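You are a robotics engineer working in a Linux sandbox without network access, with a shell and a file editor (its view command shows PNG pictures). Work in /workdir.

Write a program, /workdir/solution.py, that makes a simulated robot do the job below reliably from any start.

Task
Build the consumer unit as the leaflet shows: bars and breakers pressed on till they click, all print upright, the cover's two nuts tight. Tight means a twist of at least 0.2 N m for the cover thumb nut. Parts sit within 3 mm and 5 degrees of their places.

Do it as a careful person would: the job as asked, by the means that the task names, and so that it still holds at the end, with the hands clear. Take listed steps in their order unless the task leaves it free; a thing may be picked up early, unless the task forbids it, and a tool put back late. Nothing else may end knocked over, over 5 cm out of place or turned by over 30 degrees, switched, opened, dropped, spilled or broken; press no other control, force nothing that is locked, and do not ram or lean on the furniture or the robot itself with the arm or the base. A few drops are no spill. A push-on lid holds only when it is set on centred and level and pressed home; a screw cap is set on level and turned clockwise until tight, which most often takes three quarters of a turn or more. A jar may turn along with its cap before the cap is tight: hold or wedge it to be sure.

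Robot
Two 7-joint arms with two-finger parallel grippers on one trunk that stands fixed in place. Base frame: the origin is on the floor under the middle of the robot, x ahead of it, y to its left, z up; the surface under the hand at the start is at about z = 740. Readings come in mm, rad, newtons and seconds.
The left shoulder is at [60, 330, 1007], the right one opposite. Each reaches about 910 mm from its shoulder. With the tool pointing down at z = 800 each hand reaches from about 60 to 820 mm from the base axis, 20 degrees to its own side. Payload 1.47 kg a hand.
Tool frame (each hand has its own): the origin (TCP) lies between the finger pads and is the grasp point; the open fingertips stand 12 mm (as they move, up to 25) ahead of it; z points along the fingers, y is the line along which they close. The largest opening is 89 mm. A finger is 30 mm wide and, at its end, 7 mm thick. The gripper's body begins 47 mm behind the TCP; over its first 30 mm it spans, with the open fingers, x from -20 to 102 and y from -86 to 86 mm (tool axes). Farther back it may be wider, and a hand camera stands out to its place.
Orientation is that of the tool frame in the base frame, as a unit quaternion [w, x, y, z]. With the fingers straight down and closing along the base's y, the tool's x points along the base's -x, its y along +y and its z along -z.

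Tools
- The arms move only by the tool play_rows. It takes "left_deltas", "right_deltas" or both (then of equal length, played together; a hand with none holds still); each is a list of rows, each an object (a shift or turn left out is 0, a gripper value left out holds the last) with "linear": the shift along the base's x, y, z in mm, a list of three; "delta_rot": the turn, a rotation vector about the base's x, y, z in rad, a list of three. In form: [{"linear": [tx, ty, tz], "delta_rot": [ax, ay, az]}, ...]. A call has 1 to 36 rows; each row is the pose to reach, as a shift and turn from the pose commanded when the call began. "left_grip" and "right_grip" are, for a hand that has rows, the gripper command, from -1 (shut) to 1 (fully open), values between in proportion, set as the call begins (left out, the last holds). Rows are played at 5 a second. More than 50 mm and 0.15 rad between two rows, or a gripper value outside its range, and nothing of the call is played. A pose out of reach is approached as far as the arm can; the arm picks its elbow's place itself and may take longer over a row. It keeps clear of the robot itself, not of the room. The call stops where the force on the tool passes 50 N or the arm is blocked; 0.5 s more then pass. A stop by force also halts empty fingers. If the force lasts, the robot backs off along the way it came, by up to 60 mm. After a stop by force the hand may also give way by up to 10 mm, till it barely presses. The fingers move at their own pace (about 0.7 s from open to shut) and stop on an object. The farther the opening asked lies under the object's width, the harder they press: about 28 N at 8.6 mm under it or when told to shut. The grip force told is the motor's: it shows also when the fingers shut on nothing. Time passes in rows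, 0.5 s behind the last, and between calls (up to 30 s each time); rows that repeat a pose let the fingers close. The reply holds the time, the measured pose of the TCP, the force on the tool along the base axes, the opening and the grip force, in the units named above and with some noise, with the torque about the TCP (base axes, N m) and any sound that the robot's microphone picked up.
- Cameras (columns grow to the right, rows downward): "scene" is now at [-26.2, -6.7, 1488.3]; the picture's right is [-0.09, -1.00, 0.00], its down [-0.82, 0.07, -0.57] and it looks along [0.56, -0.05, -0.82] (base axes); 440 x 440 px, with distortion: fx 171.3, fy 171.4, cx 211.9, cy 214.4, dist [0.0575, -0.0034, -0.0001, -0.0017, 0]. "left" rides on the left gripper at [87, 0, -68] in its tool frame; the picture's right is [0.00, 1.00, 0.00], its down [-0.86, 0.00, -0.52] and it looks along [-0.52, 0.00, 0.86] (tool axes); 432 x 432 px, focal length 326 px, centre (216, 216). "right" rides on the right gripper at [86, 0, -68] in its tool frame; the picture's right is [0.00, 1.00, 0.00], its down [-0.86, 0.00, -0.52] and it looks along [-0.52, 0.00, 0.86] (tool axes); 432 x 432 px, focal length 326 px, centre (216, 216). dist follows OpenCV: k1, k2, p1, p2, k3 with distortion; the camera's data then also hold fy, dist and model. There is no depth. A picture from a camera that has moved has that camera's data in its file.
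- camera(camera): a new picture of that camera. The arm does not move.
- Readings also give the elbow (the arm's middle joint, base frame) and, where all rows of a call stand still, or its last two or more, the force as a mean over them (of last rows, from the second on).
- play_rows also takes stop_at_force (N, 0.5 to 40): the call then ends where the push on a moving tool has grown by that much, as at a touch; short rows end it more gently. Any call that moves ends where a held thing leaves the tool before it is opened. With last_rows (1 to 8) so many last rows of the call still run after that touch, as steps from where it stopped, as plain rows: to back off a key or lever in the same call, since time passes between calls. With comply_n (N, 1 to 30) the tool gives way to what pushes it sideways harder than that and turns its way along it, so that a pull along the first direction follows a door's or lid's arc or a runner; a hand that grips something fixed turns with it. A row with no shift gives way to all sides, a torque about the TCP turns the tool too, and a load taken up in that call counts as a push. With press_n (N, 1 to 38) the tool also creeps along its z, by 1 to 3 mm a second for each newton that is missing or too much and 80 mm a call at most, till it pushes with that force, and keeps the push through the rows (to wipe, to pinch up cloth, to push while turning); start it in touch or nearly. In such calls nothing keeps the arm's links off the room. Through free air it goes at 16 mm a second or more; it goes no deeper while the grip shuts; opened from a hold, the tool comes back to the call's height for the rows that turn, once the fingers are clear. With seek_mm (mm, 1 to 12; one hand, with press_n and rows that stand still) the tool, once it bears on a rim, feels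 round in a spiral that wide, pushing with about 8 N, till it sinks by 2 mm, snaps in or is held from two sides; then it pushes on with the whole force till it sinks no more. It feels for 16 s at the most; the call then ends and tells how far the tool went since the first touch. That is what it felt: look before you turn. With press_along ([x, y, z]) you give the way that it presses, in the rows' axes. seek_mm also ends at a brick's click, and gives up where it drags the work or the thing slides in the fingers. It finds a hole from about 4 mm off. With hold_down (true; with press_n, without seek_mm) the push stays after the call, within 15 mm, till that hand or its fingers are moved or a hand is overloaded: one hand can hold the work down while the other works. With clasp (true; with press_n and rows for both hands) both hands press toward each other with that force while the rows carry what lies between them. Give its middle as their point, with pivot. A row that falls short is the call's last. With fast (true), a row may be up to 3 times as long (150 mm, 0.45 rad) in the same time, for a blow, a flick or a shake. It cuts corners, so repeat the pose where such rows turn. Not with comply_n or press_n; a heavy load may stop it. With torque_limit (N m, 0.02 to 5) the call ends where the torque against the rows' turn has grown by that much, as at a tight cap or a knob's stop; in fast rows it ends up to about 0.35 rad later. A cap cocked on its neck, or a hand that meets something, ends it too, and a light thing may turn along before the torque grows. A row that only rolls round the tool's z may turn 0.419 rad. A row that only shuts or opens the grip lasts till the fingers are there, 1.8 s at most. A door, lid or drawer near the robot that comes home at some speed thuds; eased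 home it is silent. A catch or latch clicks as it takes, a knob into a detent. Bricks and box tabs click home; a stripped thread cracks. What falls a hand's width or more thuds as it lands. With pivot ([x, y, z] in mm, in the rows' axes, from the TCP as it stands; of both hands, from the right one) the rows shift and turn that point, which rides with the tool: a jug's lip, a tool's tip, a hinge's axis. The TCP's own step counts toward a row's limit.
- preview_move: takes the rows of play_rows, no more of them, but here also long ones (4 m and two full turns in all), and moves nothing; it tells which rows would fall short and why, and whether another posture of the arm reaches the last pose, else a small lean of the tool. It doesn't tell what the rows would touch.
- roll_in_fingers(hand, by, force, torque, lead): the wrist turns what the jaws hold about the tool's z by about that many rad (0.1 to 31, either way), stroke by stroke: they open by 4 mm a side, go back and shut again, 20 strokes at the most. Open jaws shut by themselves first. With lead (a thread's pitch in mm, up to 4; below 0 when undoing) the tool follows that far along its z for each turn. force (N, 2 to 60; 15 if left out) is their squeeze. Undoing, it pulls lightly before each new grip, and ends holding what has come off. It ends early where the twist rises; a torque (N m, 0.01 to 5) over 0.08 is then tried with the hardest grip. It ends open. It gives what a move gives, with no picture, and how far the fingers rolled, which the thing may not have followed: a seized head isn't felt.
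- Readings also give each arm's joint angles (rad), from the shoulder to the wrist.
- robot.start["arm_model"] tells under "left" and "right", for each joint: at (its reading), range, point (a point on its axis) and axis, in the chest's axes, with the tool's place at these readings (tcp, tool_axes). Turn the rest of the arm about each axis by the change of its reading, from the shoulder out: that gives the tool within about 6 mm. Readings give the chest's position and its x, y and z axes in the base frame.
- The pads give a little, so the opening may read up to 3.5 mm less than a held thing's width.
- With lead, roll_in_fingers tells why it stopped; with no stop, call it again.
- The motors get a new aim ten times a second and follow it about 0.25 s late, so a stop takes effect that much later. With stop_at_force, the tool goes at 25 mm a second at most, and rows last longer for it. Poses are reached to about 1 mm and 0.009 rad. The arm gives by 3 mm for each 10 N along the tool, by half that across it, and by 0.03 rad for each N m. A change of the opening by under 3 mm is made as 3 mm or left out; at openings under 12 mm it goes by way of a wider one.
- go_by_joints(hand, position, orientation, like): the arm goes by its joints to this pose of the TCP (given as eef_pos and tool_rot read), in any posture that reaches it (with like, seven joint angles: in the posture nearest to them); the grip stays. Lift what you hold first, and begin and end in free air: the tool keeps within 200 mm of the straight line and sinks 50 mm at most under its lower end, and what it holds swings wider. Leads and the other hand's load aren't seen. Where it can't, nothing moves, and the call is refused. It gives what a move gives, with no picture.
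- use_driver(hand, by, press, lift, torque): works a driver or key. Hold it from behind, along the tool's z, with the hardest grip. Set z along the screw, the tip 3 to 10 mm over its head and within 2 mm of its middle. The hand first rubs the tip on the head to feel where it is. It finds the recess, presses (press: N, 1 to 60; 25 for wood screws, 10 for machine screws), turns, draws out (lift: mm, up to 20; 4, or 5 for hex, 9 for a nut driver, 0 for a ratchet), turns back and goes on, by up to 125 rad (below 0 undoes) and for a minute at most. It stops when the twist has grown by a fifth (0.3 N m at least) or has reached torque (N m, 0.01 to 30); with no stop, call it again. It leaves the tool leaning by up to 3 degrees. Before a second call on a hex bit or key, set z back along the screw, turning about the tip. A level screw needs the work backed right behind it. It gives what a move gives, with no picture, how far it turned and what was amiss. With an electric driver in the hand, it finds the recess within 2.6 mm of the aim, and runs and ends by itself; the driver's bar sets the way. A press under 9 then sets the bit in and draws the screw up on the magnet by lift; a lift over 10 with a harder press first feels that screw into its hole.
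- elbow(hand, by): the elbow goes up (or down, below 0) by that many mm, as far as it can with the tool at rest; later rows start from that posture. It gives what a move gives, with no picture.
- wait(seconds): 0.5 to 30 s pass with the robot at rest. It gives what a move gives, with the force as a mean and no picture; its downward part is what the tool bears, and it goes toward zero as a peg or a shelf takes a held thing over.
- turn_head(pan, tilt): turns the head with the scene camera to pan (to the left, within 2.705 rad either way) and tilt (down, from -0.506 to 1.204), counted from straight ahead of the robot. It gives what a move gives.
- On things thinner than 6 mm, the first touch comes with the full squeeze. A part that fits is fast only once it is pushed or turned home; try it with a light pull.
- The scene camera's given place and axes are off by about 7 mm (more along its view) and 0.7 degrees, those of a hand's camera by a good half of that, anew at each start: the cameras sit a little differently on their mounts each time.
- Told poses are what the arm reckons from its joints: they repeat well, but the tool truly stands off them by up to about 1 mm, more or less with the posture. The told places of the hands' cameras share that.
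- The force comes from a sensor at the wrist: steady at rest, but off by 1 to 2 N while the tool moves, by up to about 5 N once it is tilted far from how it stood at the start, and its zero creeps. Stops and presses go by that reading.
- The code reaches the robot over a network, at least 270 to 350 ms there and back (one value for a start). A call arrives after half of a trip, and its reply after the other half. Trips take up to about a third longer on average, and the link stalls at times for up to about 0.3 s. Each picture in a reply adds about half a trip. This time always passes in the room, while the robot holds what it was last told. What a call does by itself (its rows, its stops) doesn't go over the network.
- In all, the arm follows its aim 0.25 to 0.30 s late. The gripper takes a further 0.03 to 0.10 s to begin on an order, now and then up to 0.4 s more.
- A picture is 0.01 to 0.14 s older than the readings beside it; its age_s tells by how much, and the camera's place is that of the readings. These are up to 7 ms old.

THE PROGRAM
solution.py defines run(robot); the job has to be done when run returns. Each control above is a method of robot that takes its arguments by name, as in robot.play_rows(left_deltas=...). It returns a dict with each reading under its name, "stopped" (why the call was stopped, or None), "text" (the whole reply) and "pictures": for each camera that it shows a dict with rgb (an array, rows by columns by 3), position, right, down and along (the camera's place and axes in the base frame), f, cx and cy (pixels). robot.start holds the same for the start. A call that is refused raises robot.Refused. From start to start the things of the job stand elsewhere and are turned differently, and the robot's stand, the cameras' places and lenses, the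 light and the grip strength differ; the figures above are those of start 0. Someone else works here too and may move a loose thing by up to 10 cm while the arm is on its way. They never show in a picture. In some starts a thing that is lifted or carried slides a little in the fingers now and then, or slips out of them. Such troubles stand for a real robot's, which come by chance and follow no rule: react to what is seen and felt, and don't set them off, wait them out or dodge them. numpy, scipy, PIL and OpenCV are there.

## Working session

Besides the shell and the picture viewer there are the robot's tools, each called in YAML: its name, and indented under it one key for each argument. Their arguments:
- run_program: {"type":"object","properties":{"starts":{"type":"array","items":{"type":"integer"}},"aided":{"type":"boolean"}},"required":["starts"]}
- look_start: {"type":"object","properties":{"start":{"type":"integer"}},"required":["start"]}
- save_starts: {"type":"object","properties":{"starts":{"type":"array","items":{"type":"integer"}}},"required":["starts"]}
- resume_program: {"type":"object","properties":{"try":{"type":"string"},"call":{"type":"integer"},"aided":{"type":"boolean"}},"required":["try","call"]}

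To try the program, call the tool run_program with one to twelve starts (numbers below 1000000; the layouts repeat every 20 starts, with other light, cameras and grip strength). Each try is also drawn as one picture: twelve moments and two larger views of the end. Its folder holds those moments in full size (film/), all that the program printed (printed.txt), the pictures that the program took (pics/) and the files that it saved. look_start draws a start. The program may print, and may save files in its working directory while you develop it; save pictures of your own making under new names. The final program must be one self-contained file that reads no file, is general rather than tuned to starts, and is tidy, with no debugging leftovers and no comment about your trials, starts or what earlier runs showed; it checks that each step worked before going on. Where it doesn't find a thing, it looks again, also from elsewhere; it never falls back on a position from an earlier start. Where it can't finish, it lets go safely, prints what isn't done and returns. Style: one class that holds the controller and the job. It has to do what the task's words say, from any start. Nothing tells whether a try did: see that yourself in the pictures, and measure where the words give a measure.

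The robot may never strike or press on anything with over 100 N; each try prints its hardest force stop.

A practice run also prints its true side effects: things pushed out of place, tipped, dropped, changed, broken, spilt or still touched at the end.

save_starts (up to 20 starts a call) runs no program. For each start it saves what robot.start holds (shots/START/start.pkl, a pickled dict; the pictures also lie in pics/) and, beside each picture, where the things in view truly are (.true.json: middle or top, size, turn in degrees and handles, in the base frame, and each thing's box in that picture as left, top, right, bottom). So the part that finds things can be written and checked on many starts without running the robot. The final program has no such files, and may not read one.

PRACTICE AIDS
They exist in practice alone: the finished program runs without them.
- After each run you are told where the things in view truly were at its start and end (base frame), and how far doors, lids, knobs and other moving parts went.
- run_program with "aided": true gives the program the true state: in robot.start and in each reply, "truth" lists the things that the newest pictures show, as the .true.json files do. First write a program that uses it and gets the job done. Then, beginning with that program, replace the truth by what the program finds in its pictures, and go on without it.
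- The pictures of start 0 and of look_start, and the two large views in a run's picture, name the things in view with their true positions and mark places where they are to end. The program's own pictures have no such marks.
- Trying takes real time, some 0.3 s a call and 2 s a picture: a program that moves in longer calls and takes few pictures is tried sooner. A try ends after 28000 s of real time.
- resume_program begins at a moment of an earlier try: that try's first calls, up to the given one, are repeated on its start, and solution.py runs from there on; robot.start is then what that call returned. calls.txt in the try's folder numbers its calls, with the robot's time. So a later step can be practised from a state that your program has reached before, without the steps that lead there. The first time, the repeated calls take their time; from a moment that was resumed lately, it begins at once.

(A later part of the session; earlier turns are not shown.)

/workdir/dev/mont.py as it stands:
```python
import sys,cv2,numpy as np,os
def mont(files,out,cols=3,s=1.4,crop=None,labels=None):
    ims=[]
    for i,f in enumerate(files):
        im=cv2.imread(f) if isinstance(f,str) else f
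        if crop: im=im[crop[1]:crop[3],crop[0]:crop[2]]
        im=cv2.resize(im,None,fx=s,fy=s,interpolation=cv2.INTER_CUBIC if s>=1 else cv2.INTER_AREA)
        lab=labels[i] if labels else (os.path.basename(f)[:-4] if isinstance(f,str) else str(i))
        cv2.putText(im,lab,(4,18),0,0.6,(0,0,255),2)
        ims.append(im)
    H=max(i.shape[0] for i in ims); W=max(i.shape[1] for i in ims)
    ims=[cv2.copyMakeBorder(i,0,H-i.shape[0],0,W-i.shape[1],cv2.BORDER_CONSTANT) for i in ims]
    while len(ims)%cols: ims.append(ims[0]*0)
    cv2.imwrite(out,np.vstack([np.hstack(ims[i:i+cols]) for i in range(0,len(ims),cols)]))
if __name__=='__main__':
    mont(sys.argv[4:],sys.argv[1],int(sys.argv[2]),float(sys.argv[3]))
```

View /workdir/v/a.png

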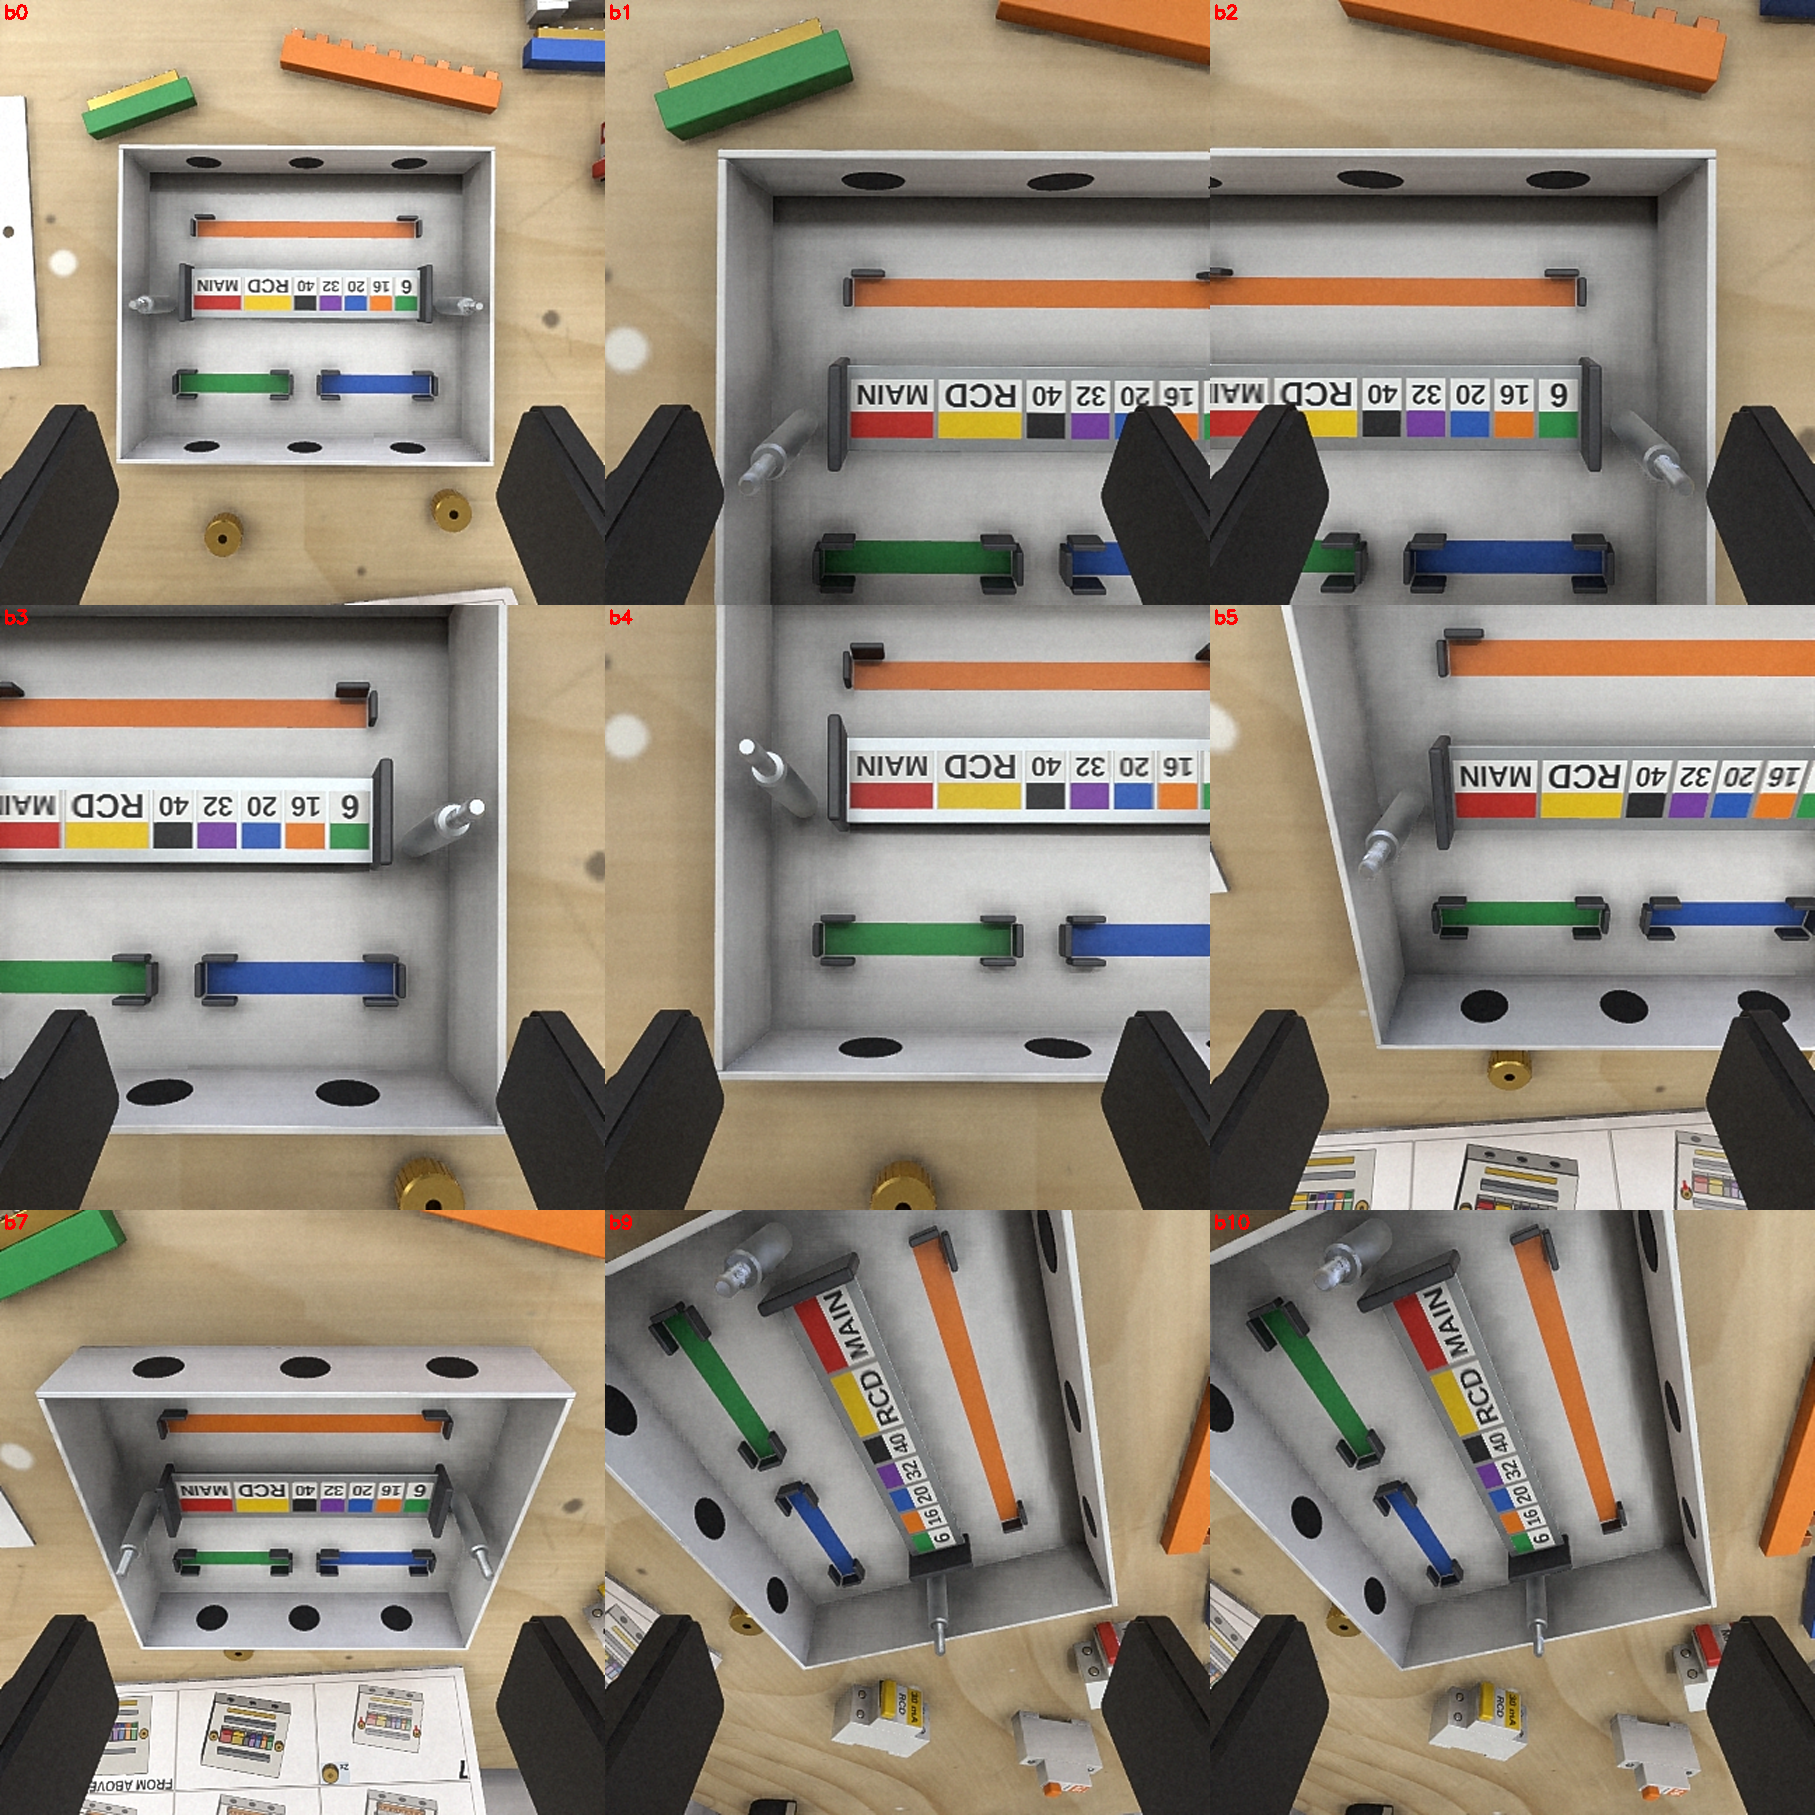

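View /workdir/v/b.png

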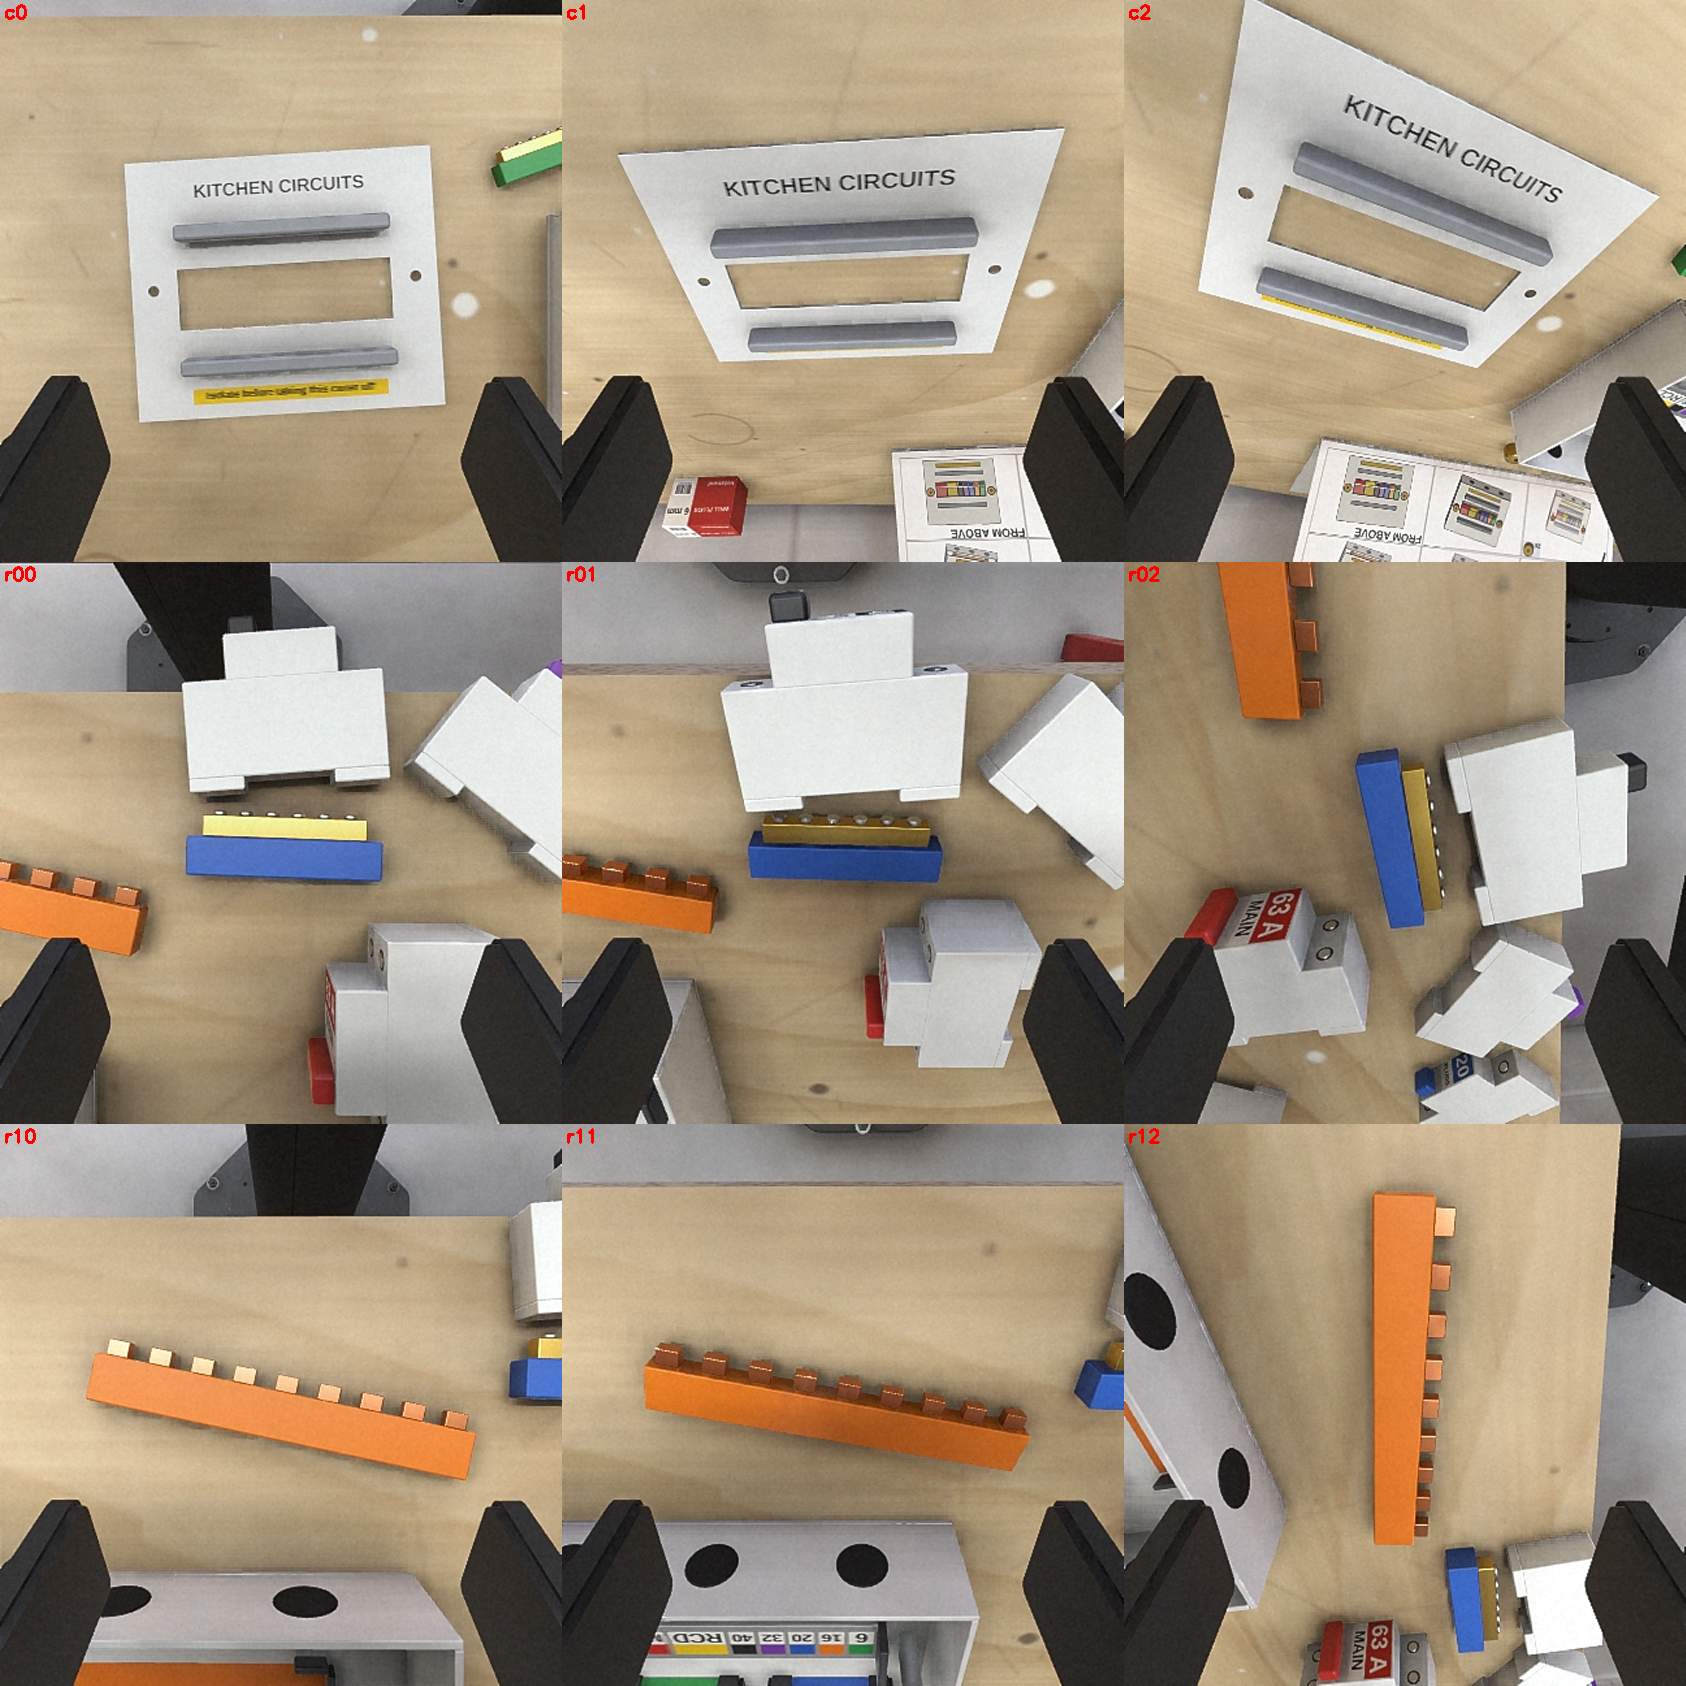

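View /workdir/v/c.png

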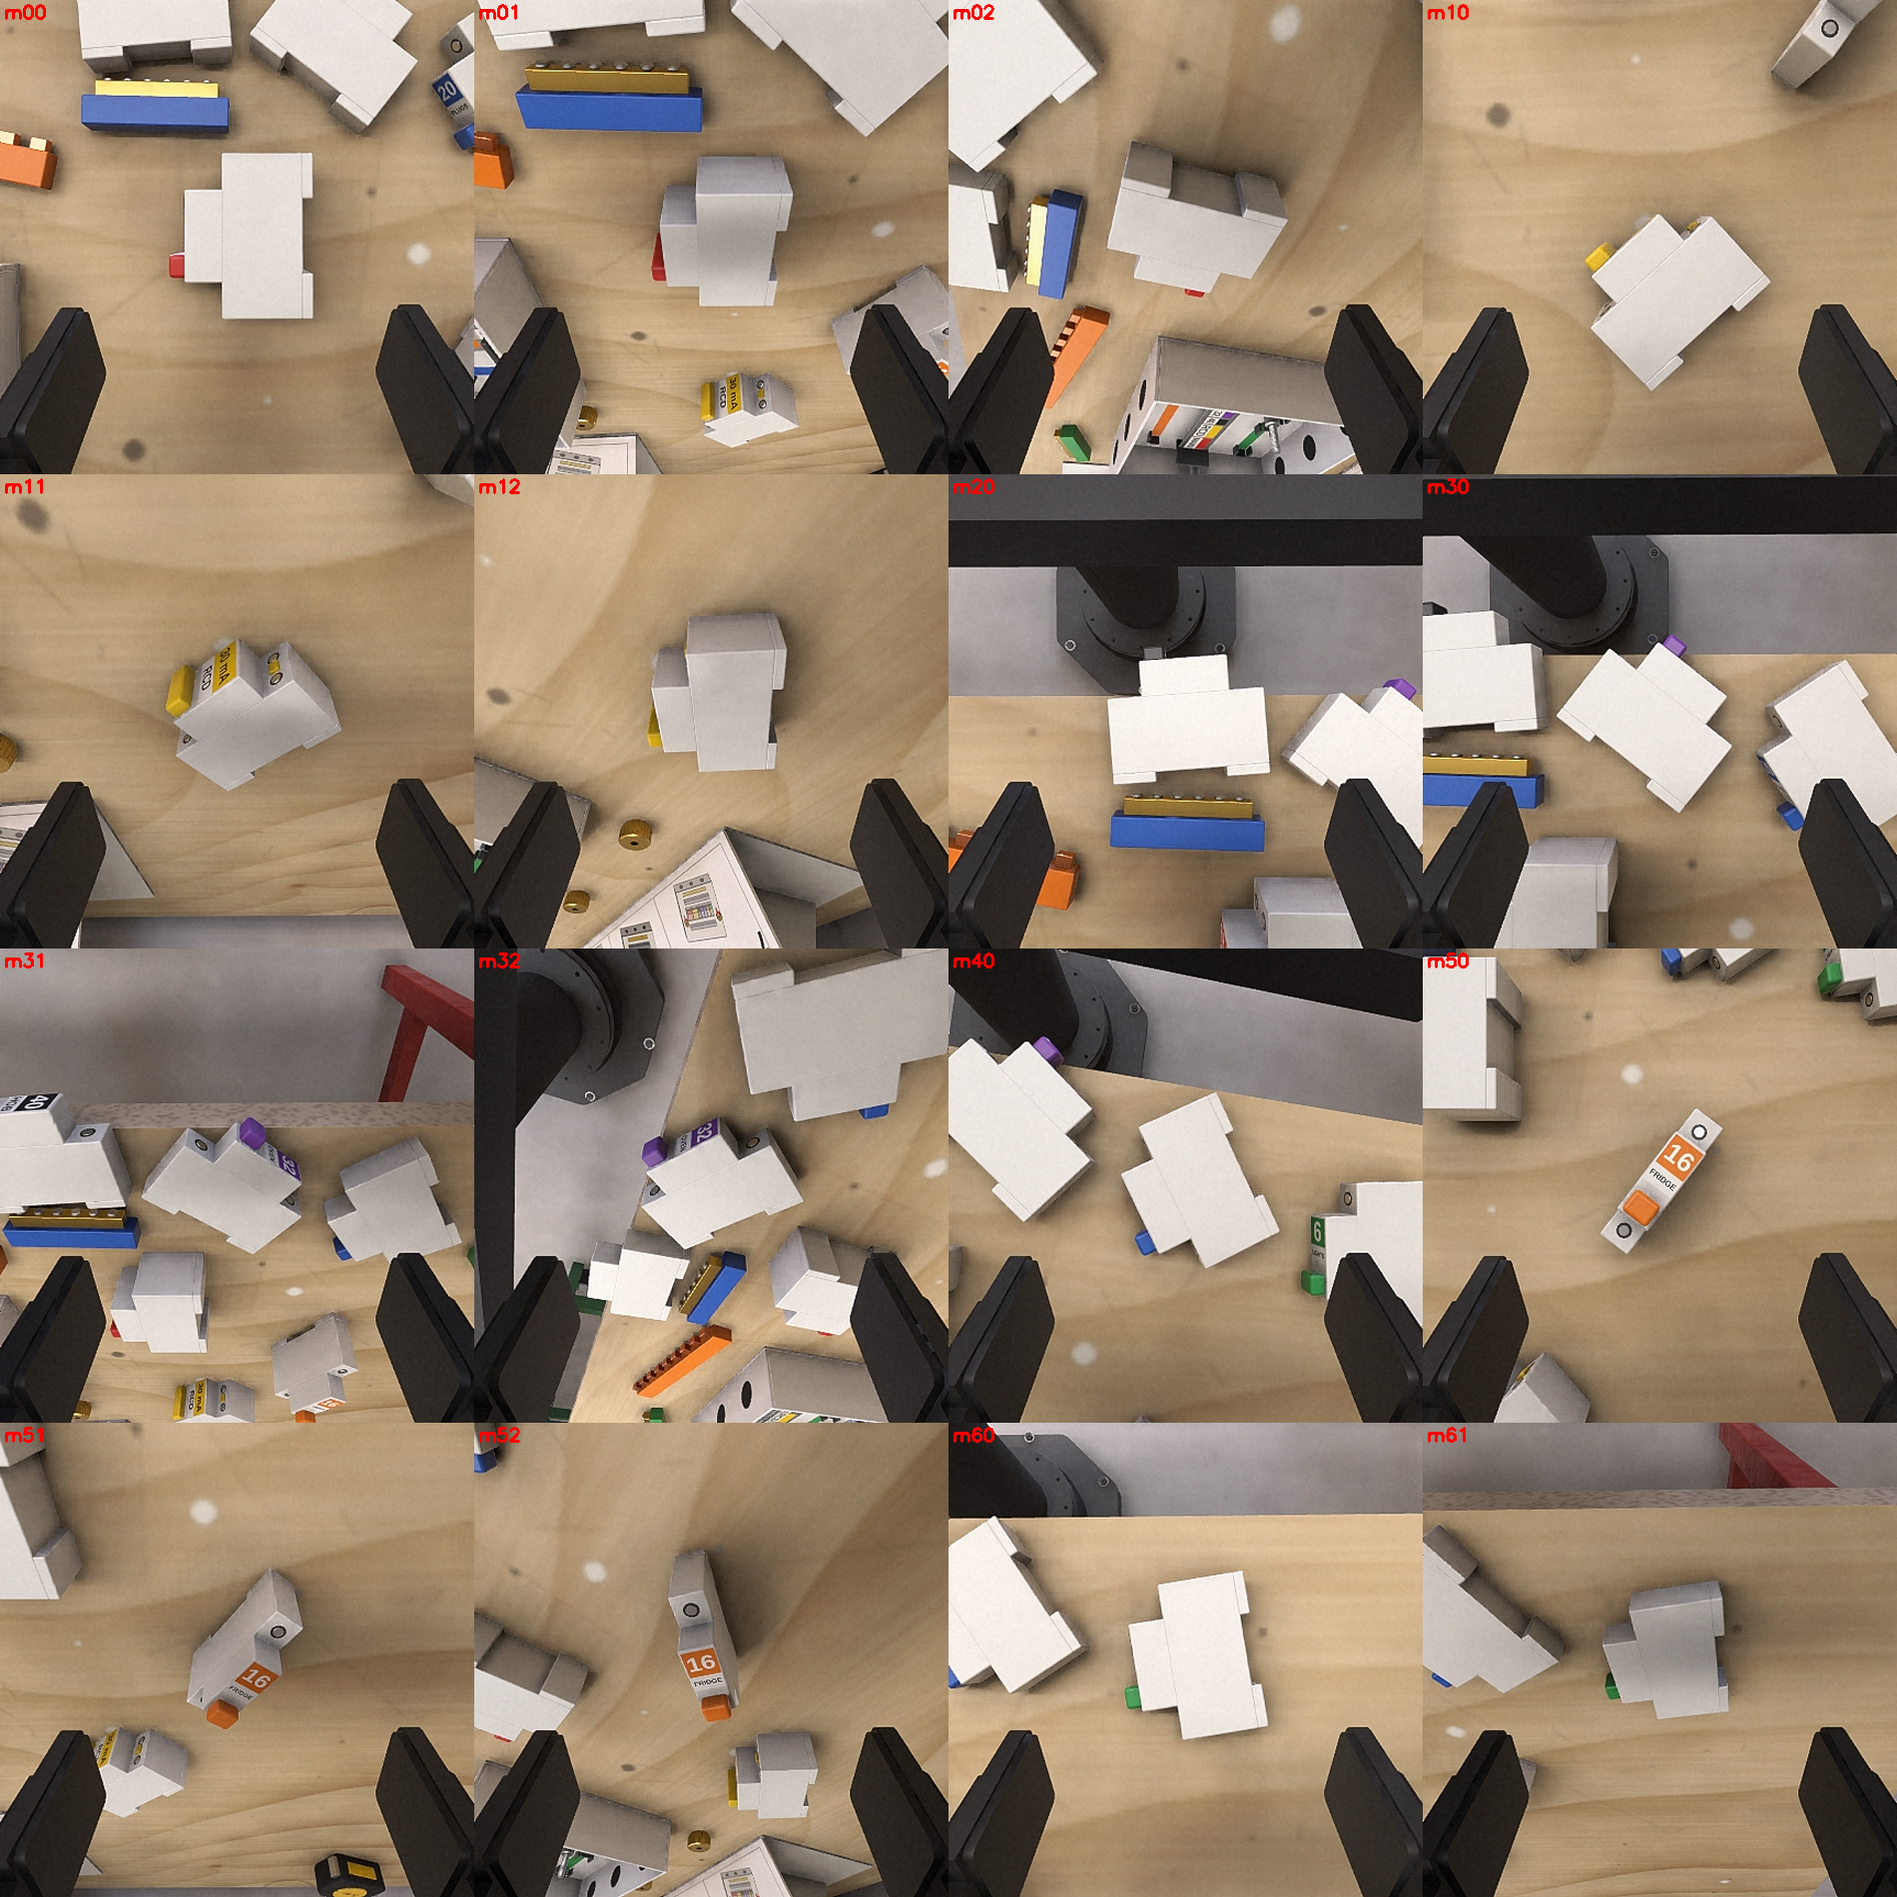

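```bash
cd /workdir
cat > dev/rect.py <<'EOF'
import pickle,numpy as np,cv2
def load(n,D='runs/004_start17'): return pickle.load(open(f'{D}/{n}.pkl','rb'))[0]
def proj(p,X):
    d=X-p['position']; z=d@p['along']
    return np.stack([p['cx']+p['f']*(d@p['right'])/z,p['cy']+p['f']*(d@p['down'])/z],-1)
def ray(p,u,v):
    d=p['along']+p['right']*(u-p['cx'])/p['f']+p['down']*(v-p['cy'])/p['f']; return d/np.linalg.norm(d)
def rect(p,o,ex,ey,xr,yr,s=5,grid=10):
    xs=np.arange(xr[0],xr[1],1/s); ys=np.arange(yr[1],yr[0],-1/s)
    X=np.array(o)+xs[None,:,None]*np.array(ex)+ys[:,None,None]*np.array(ey)
    uv=(proj(p,X)-0.5).astype(np.float32)
    im=cv2.remap(np.ascontiguousarray(p['rgb'][:,:,::-1]),uv[...,0],uv[...,1],cv2.INTER_CUBIC)
    for x in range(int(np.ceil(xr[0]/grid))*grid,xr[1],grid):
        for y in range(int(np.ceil(yr[0]/grid))*grid,yr[1],grid):
            cv2.circle(im,(int((x-xr[0])*s),int((yr[1]-y)*s)),1 if x%50 or y%50 else 3,(0,0,255),-1)
    return im
EOF
python3 -c "
import sys; sys.path.insert(0,'dev')
from rect import *
from mont import mont
ims=[]
for n in ('b1','b4'):
    ims.append(rect(load(n),[515,-100,743],[0,-1,0],[1,0,0],(-10,150),(-110,110),4.5))
mont(ims,'v/a.png',2,1)
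for n in ('b0','b1','b2','b3','b4','b5','b7','b9'): print(n,load(n)['position'],load(n)['along'])
"
```

```text
b0 [ 514.8 -100.5 1089.6] [ 3.e-04 -7.e-04 -1.e+00]
b1 [ 464.7 -155.6  949.9] [ 1.2e-03 -9.0e-04 -1.0e+00]
b2 [464.8 -45.6 949.1] [ 1.3e-03 -7.0e-04 -1.0e+00]
b3 [543.6 -45.8 949.3] [ 1.2e-03 -7.0e-04 -1.0e+00]
b4 [ 560.4 -155.3  949.9] [ 1.3e-03 -8.0e-04 -1.0e+00]
b5 [ 447.1 -154.7  948.6] [ 0.5162 -0.0011 -0.8565]
b7 [319.1 -99.8 986.1] [ 0.6553 -0.001  -0.7553]
b9 [ 448.8 -223.3  961.1] [ 0.2346  0.6149 -0.7529]
```

View /workdir/v/a.png

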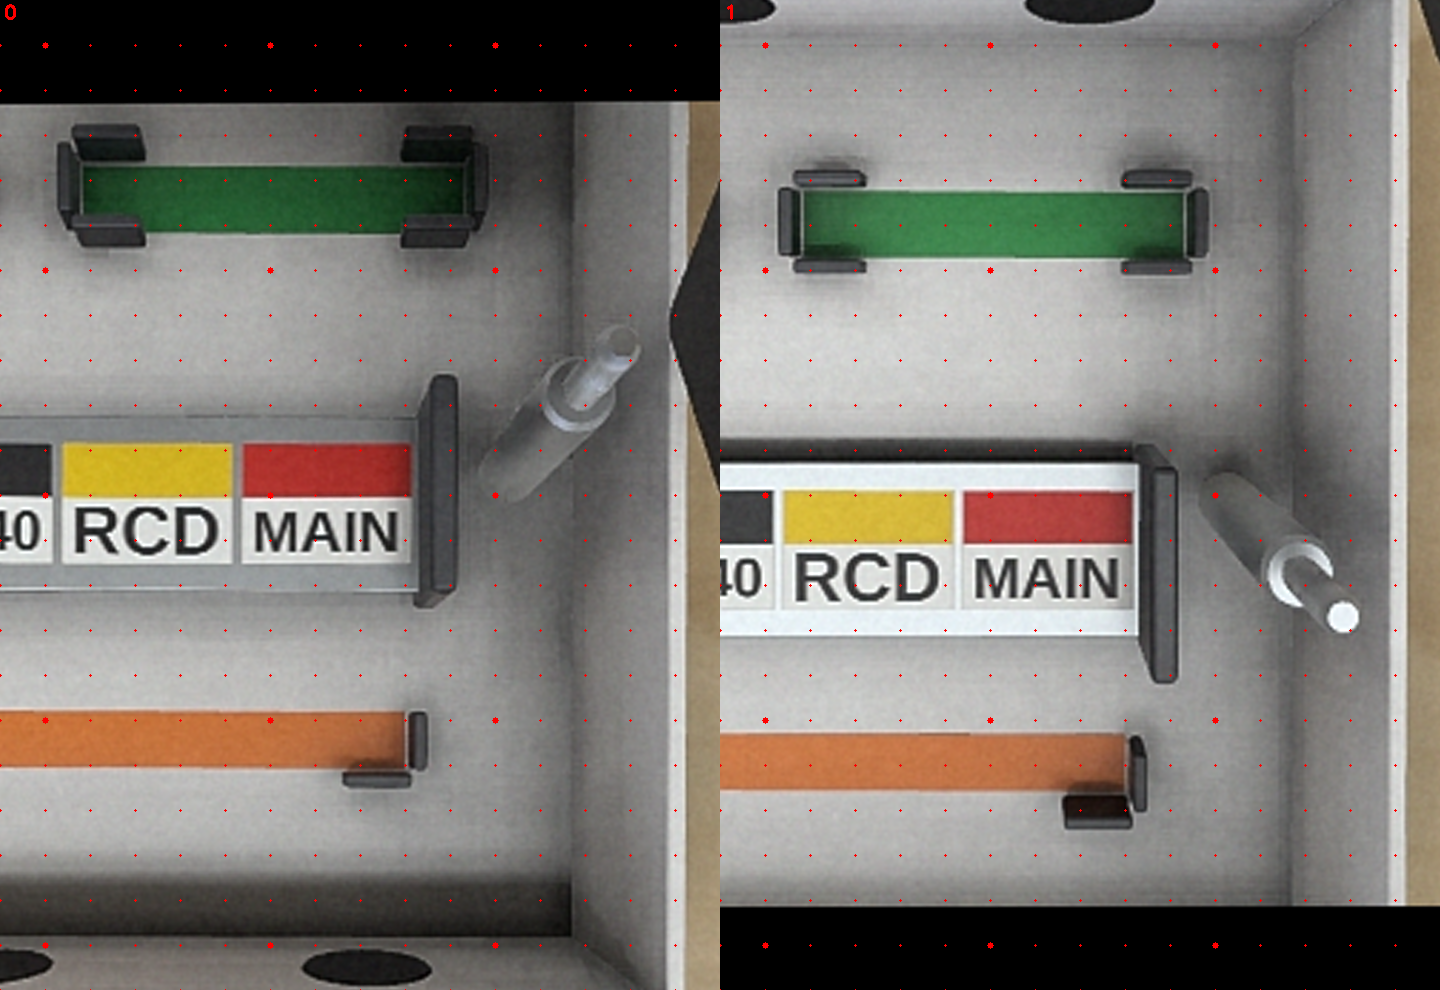

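```bash
cd /workdir; cat > dev/meas.py <<'EOF'
"""dev: fit free dimensions of a line model to pictures"""
import pickle,numpy as np,cv2
from scipy.spatial.transform import Rotation as Rot
from scipy.optimize import least_squares
from scipy.ndimage import map_coordinates
from mont import mont
def load(n,D='runs/004_start17'): return pickle.load(open(f'{D}/{n}.pkl','rb'))[0]
def campose(p,c):
    R=np.stack([p['right'],p['down'],p['along']],1); U,_,V=np.linalg.svd(R); R=U@V
    return p['position']+R@c[:3], R@Rot.from_rotvec(c[3:6]/100).as_matrix()
def proj(p,c,X):
    o,R=campose(p,c); d=(X-o)@R
    f=p['f']*(1+(c[6]/100 if len(c)>6 else 0))
    return d[...,:2]/d[...,2:]*f+[p['cx']-.5,p['cy']-.5]
def hidden(X,eye,boxes):
    if not len(boxes): return np.zeros(len(X),bool)
    B=np.array(boxes,float); lo=B[:,0::2]+.15; hi=B[:,1::2]-.15
    d=eye-X; d=np.where(abs(d)<1e-9,1e-9,d)
    a=(lo[None]-X[:,None])/d[:,None]; b=(hi[None]-X[:,None])/d[:,None]
    t0=np.minimum(a,b).max(-1); t1=np.maximum(a,b).min(-1)
    return ((t1>np.maximum(t0,0))&(t0<1)).any(1)
def rectl(x0,x1,y0,y1,z,n=None,which='abcd'):
    P=[(x0,y0,z),(x1,y0,z),(x1,y1,z),(x0,y1,z)]
    return [(P[i],P[(i+1)%4]) for i in range(4) if 'abcd'[i] in which]
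def boxl(b):
    x0,x1,y0,y1,z0,z1=b
    return rectl(x0,x1,y0,y1,z0)+rectl(x0,x1,y0,y1,z1)+[((x,y,z0),(x,y,z1)) for x in(x0,x1) for y in(y0,y1)]
def circ(c,u,v,r,n=16):
    P=[np.array(c)+r*(np.cos(a)*np.array(u)+np.sin(a)*np.array(v))/np.cos(np.pi/n)**.67 for a in np.arange(n)*2*np.pi/n]
    return [(P[i],P[(i+1)%n]) for i in range(n)]
def fit(pics,model,P,free,cams,freecam,reach=(6,4,3,2,2),step=4.,out=None,prior=1e-2,s=2):
    """model(P)->segments,boxes,(R,t). pics: list of (pic,camname)"""
    S0=np.array(model(P)[0],float)
    n=np.maximum(1,(np.linalg.norm(S0[:,1]-S0[:,0],axis=1)/step).astype(int))
    idx=np.repeat(np.arange(len(n)),n); fr=np.concatenate([(np.arange(k)+.5)/k for k in n])[:,None]
    def pts(P):
        S,B,(R,t)=model(P); S=np.array(S,float)
        L=S[idx,0]*(1-fr)+S[idx,1]*fr; D=S[idx,1]-S[idx,0]; D/=np.linalg.norm(D,axis=1)[:,None]
        return L,L@R.T+t,D@R.T,B,R,t
    for r in reach:
        L,X,D,B,R,t=pts(P); obs=[]
        for p,cn in pics:
            c=cams[cn]; eye=(campose(p,c)[0]-t)@R
            uv=proj(p,c,X); T=proj(p,c,X+D*.1)-uv; T/=np.linalg.norm(T,axis=1)[:,None]; N=T[:,::-1]*[1,-1]
            ok=~hidden(L,eye,B)&(uv>5).all(1)&(uv<426).all(1)&~((uv[:,1]>280)&(abs(uv[:,0]-216)>120))
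            k=np.arange(-r-1,r+1.01,.5)
            Q=uv[:,None,None]+N[:,None,None]*k[None,:,None,None]+T[:,None,None]*np.array([-1.5,0,1.5])[None,None,:,None]
            im=p['rgb'].astype(float)
            V=np.stack([map_coordinates(im[...,ch],[Q[...,1],Q[...,0]],order=1,mode='nearest').mean(-1) for ch in range(3)],-1)
            G=np.linalg.norm(V[:,2:]-V[:,:-2],axis=-1); kk=k[1:-1]
            j=(G[:,1:-1]*np.exp(-.5*(kk[1:-1]/r)**2)*((G[:,1:-1]>=G[:,2:])&(G[:,1:-1]>=G[:,:-2]))).argmax(1)+1
            i=np.arange(len(j)); a,b,d=G[i,j-1],G[i,j],G[i,j+1]
            off=kk[j]+.5*np.clip(.5*(a-d)/np.minimum(a-2*b+d,-1e-6),-1,1)
            ok&=(b>10)&(b>=a)&(b>=d)
            obs.append((ok,N[ok],(uv+N*off[:,None])[ok]))
        x0=np.array([P[k] for k in free]+[v for cn in freecam for v in cams[cn]],float)
        def unpack(x):
            Q=dict(P); Q.update(zip(free,x)); C=dict(cams); j=len(free)
            for cn in freecam: m=len(cams[cn]); C[cn]=x[j:j+m]; j+=m
            return Q,C
        def res(x):
            Q,C=unpack(x); X=pts(Q)[1]
            return np.concatenate([((proj(p,C[cn],X[ok])-m)*N).sum(1) for (p,cn),(ok,N,m) in zip(pics,obs)]+[(x-x0)*prior])
        sol=least_squares(res,x0,loss='cauchy',f_scale=r/4,max_nfev=15)
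        P,cams=unpack(sol.x)
    e=res(sol.x); print('n',len(e),'mad',np.median(abs(e)))
    if out:
        L,X,D,B,R,t=pts(P); ims=[]
        for p,cn in pics:
            im=cv2.resize(np.ascontiguousarray(p['rgb'][:,:,::-1]),None,fx=s,fy=s,interpolation=cv2.INTER_CUBIC)
            c=cams[cn]; eye=(campose(p,c)[0]-t)@R
            for u in proj(p,c,X[~hidden(L,eye,B)]):
                if abs(u).max()<2000: cv2.circle(im,tuple(int(v) for v in ((u+.5)*s-.5)*16),14,(255,0,255),-1,cv2.LINE_AA,4)
            ims.append(im)
        out.extend(ims)
    return P,cams
def Rz(a): return Rot.from_rotvec([0,0,np.radians(a)]).as_matrix()
def show(P): print({k:round(float(v),2) for k,v in P.items()})
EOF
cat > dev/mb.py <<'EOF'
from meas import *
P=dict(x=515,y=-100,yaw=-90,H=58,t=3,F=5,gx0=8,gx1=88,gy0=55,gy1=69,bx0=-88,bx1=-8,ox=80,oy0=-61,oy1=-49,Rz=13,ly0=0,ly1=11,ry0=-21,ry1=14,W=118,L=100,
 dz=28,dr=11,dx=70)
slots=[(-72,18),(-54,18),(-36,18),(-18,18),(0,18),(27,36),(63,36)]
for i,(c,w) in enumerate(slots): P['l%da'%i]=c-w/2+1; P['l%db'%i]=c+w/2-1
def model(P):
    g=lambda *k:[P[i] for i in k]
    W,L,H,t,F=g('W','L','H','t','F')
    B=[(-W,W,-L,-L+t,0,H),(-W,W,L-t,L,0,H),(-W,-W+t,-L,L,0,H),(W-t,W,-L,L,0,H),(-W,W,-L,L,0,F),(-82,82,P['ry0'],P['ry1'],0,P['Rz'])]
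    S=rectl(-W,W,-L,L,H)+rectl(-W,W,-L,L,0)
    for x0,x1,y0,y1 in (g('gx0','gx1','gy0','gy1'),g('bx0','bx1','gy0','gy1'),(-P['ox'],P['ox'],P['oy0'],P['oy1'])):
        S+=rectl(x0+15,x1-15,y0,y1,F,which='ac')
    S+=rectl(-P['ox'],P['ox'],P['oy0'],P['oy1'],F,which='bd')
    for i in range(7): S+=rectl(P['l%da'%i],P['l%db'%i],P['ly0'],P['ly1'],P['Rz'])
    for x in (-P['dx'],0,P['dx']):
        for y in (-L-.2,-L+t+.2,L-t-.2,L+.2): S+=circ((x,y,P['dz']),(1,0,0),(0,0,1),P['dr'])
    return S,B,(Rz(P['yaw']),np.array([P['x'],P['y'],740]))
pics=[(load('b%d'%i),'r') for i in (0,1,2,3,4,5,6,7,8,9,12)]
cams={'r':np.array([0,0,5.,0,0,0])}
if __name__=='__main__':
    P,cams=fit(pics,model,P,['H','F','Rz','dz','dx','dr'],cams,['r'],reach=(10,8,6))
    show(P); print(cams)
    out=[]
    P,cams=fit(pics,model,P,[k for k in P if k not in ('gx0','gx1','bx0','bx1','ry0','ry1','W','L')],cams,['r'],reach=(8,6,4,3,2,2),out=out)
    show(P); print(cams)
    mont([out[i] for i in (1,4,7,9)],'v/a.png',2,1)
    pickle.dump((P,cams),open('dev/mb.pkl','wb'))
EOF
PYTHONPATH=dev python3 dev/mb.py
```

```text
Traceback (most recent call last):
  File "/workdir/dev/mb.py", line 1, in <module>
    from meas import *
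  File "/workdir/dev/meas.py", line 2, in <module>
    import pickle,numpy as np,cv2
ModuleNotFoundError: No module named 'cv2'
```

View /workdir/v/a.png

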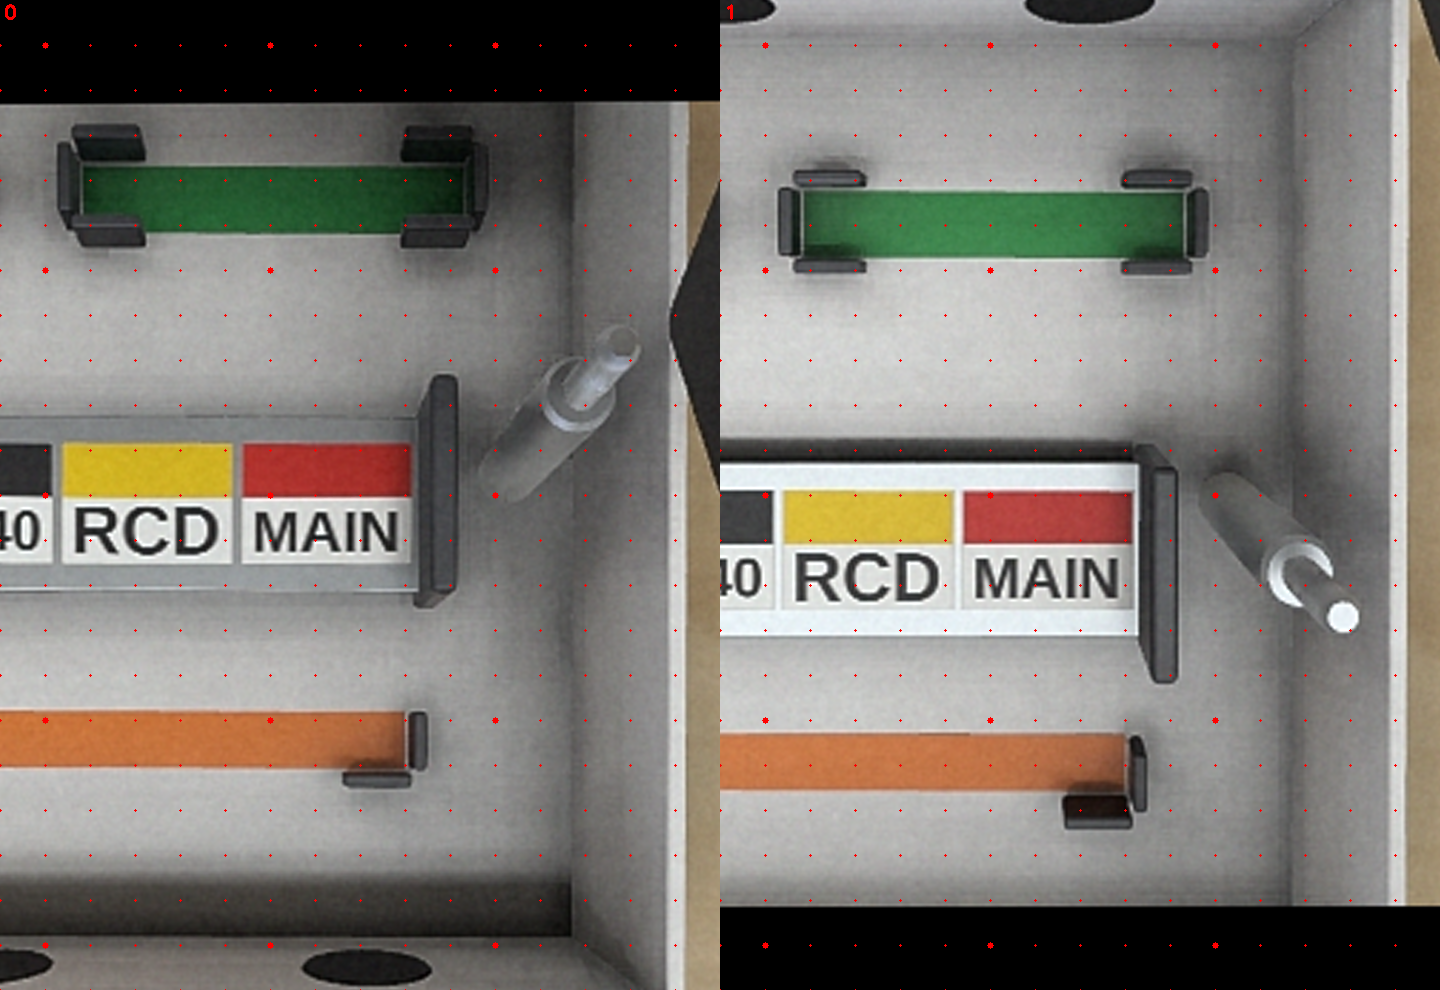

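```bash
cd /workdir; python3 dev/mb.py
```

```text
n 3963 mad 0.8242054059213204
{'x': 515.0, 'y': -100.0, 'yaw': -90.0, 'H': 54.13, 't': 3.0, 'F': -0.46, 'gx0': 8.0, 'gx1': 88.0, 'gy0': 55.0, 'gy1': 69.0, 'bx0': -88.0, 'bx1': -8.0, 'ox': 80.0, 'oy0': -61.0, 'oy1': -49.0, 'Rz': 10.67, 'ly0': 0.0, 'ly1': 11.0, 'ry0': -21.0, 'ry1': 14.0, 'W': 118.0, 'L': 100.0, 'dz': 29.13, 'dr': 11.88, 'dx': 69.96, 'l0a': -80.0, 'l0b': -64.0, 'l1a': -62.0, 'l1b': -46.0, 'l2a': -44.0, 'l2b': -28.0, 'l3a': -26.0, 'l3b': -10.0, 'l4a': -8.0, 'l4b': 8.0, 'l5a': 10.0, 'l5b': 44.0, 'l6a': 46.0, 'l6b': 80.0}
{'r': array([-1.21038823e+00, -8.12556907e-01,  9.46314716e+00,  2.94996903e-03,
        9.51677422e-03, -2.50617961e-01])}
n 2973 mad 0.14713921512511183
{'x': 515.55, 'y': -100.26, 'yaw': -89.95, 'H': 53.7, 't': 2.91, 'F': -0.46, 'gx0': 8.0, 'gx1': 88.0, 'gy0': 55.0, 'gy1': 69.0, 'bx0': -88.0, 'bx1': -8.0, 'ox': 80.0, 'oy0': -61.0, 'oy1': -49.0, 'Rz': 12.81, 'ly0': -6.89, 'ly1': 9.36, 'ry0': -21.0, 'ry1': 14.0, 'W': 118.0, 'L': 100.0, 'dz': 28.14, 'dr': 11.94, 'dx': 70.04, 'l0a': -81.47, 'l0b': -61.97, 'l1a': -64.25, 'l1b': -43.88, 'l2a': -43.88, 'l2b': -28.13, 'l3a': -25.84, 'l3b': -7.77, 'l4a': -7.77, 'l4b': 7.85, 'l5a': 7.85, 'l5b': 46.51, 'l6a': 46.51, 'l6b': 81.32}
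{'r': array([-1.01139438, -0.08875811, 10.23558224,  0.34529415, -0.17282024,
       -0.31090448])}Traceback (most recent call last):
  File "/workdir/dev/mb.py", line 26, in <module>
    mont([out[i] for i in (1,4,7,9)],'v/a.png',2,1)
          ~~~^^^
IndexError: list index out of range
```

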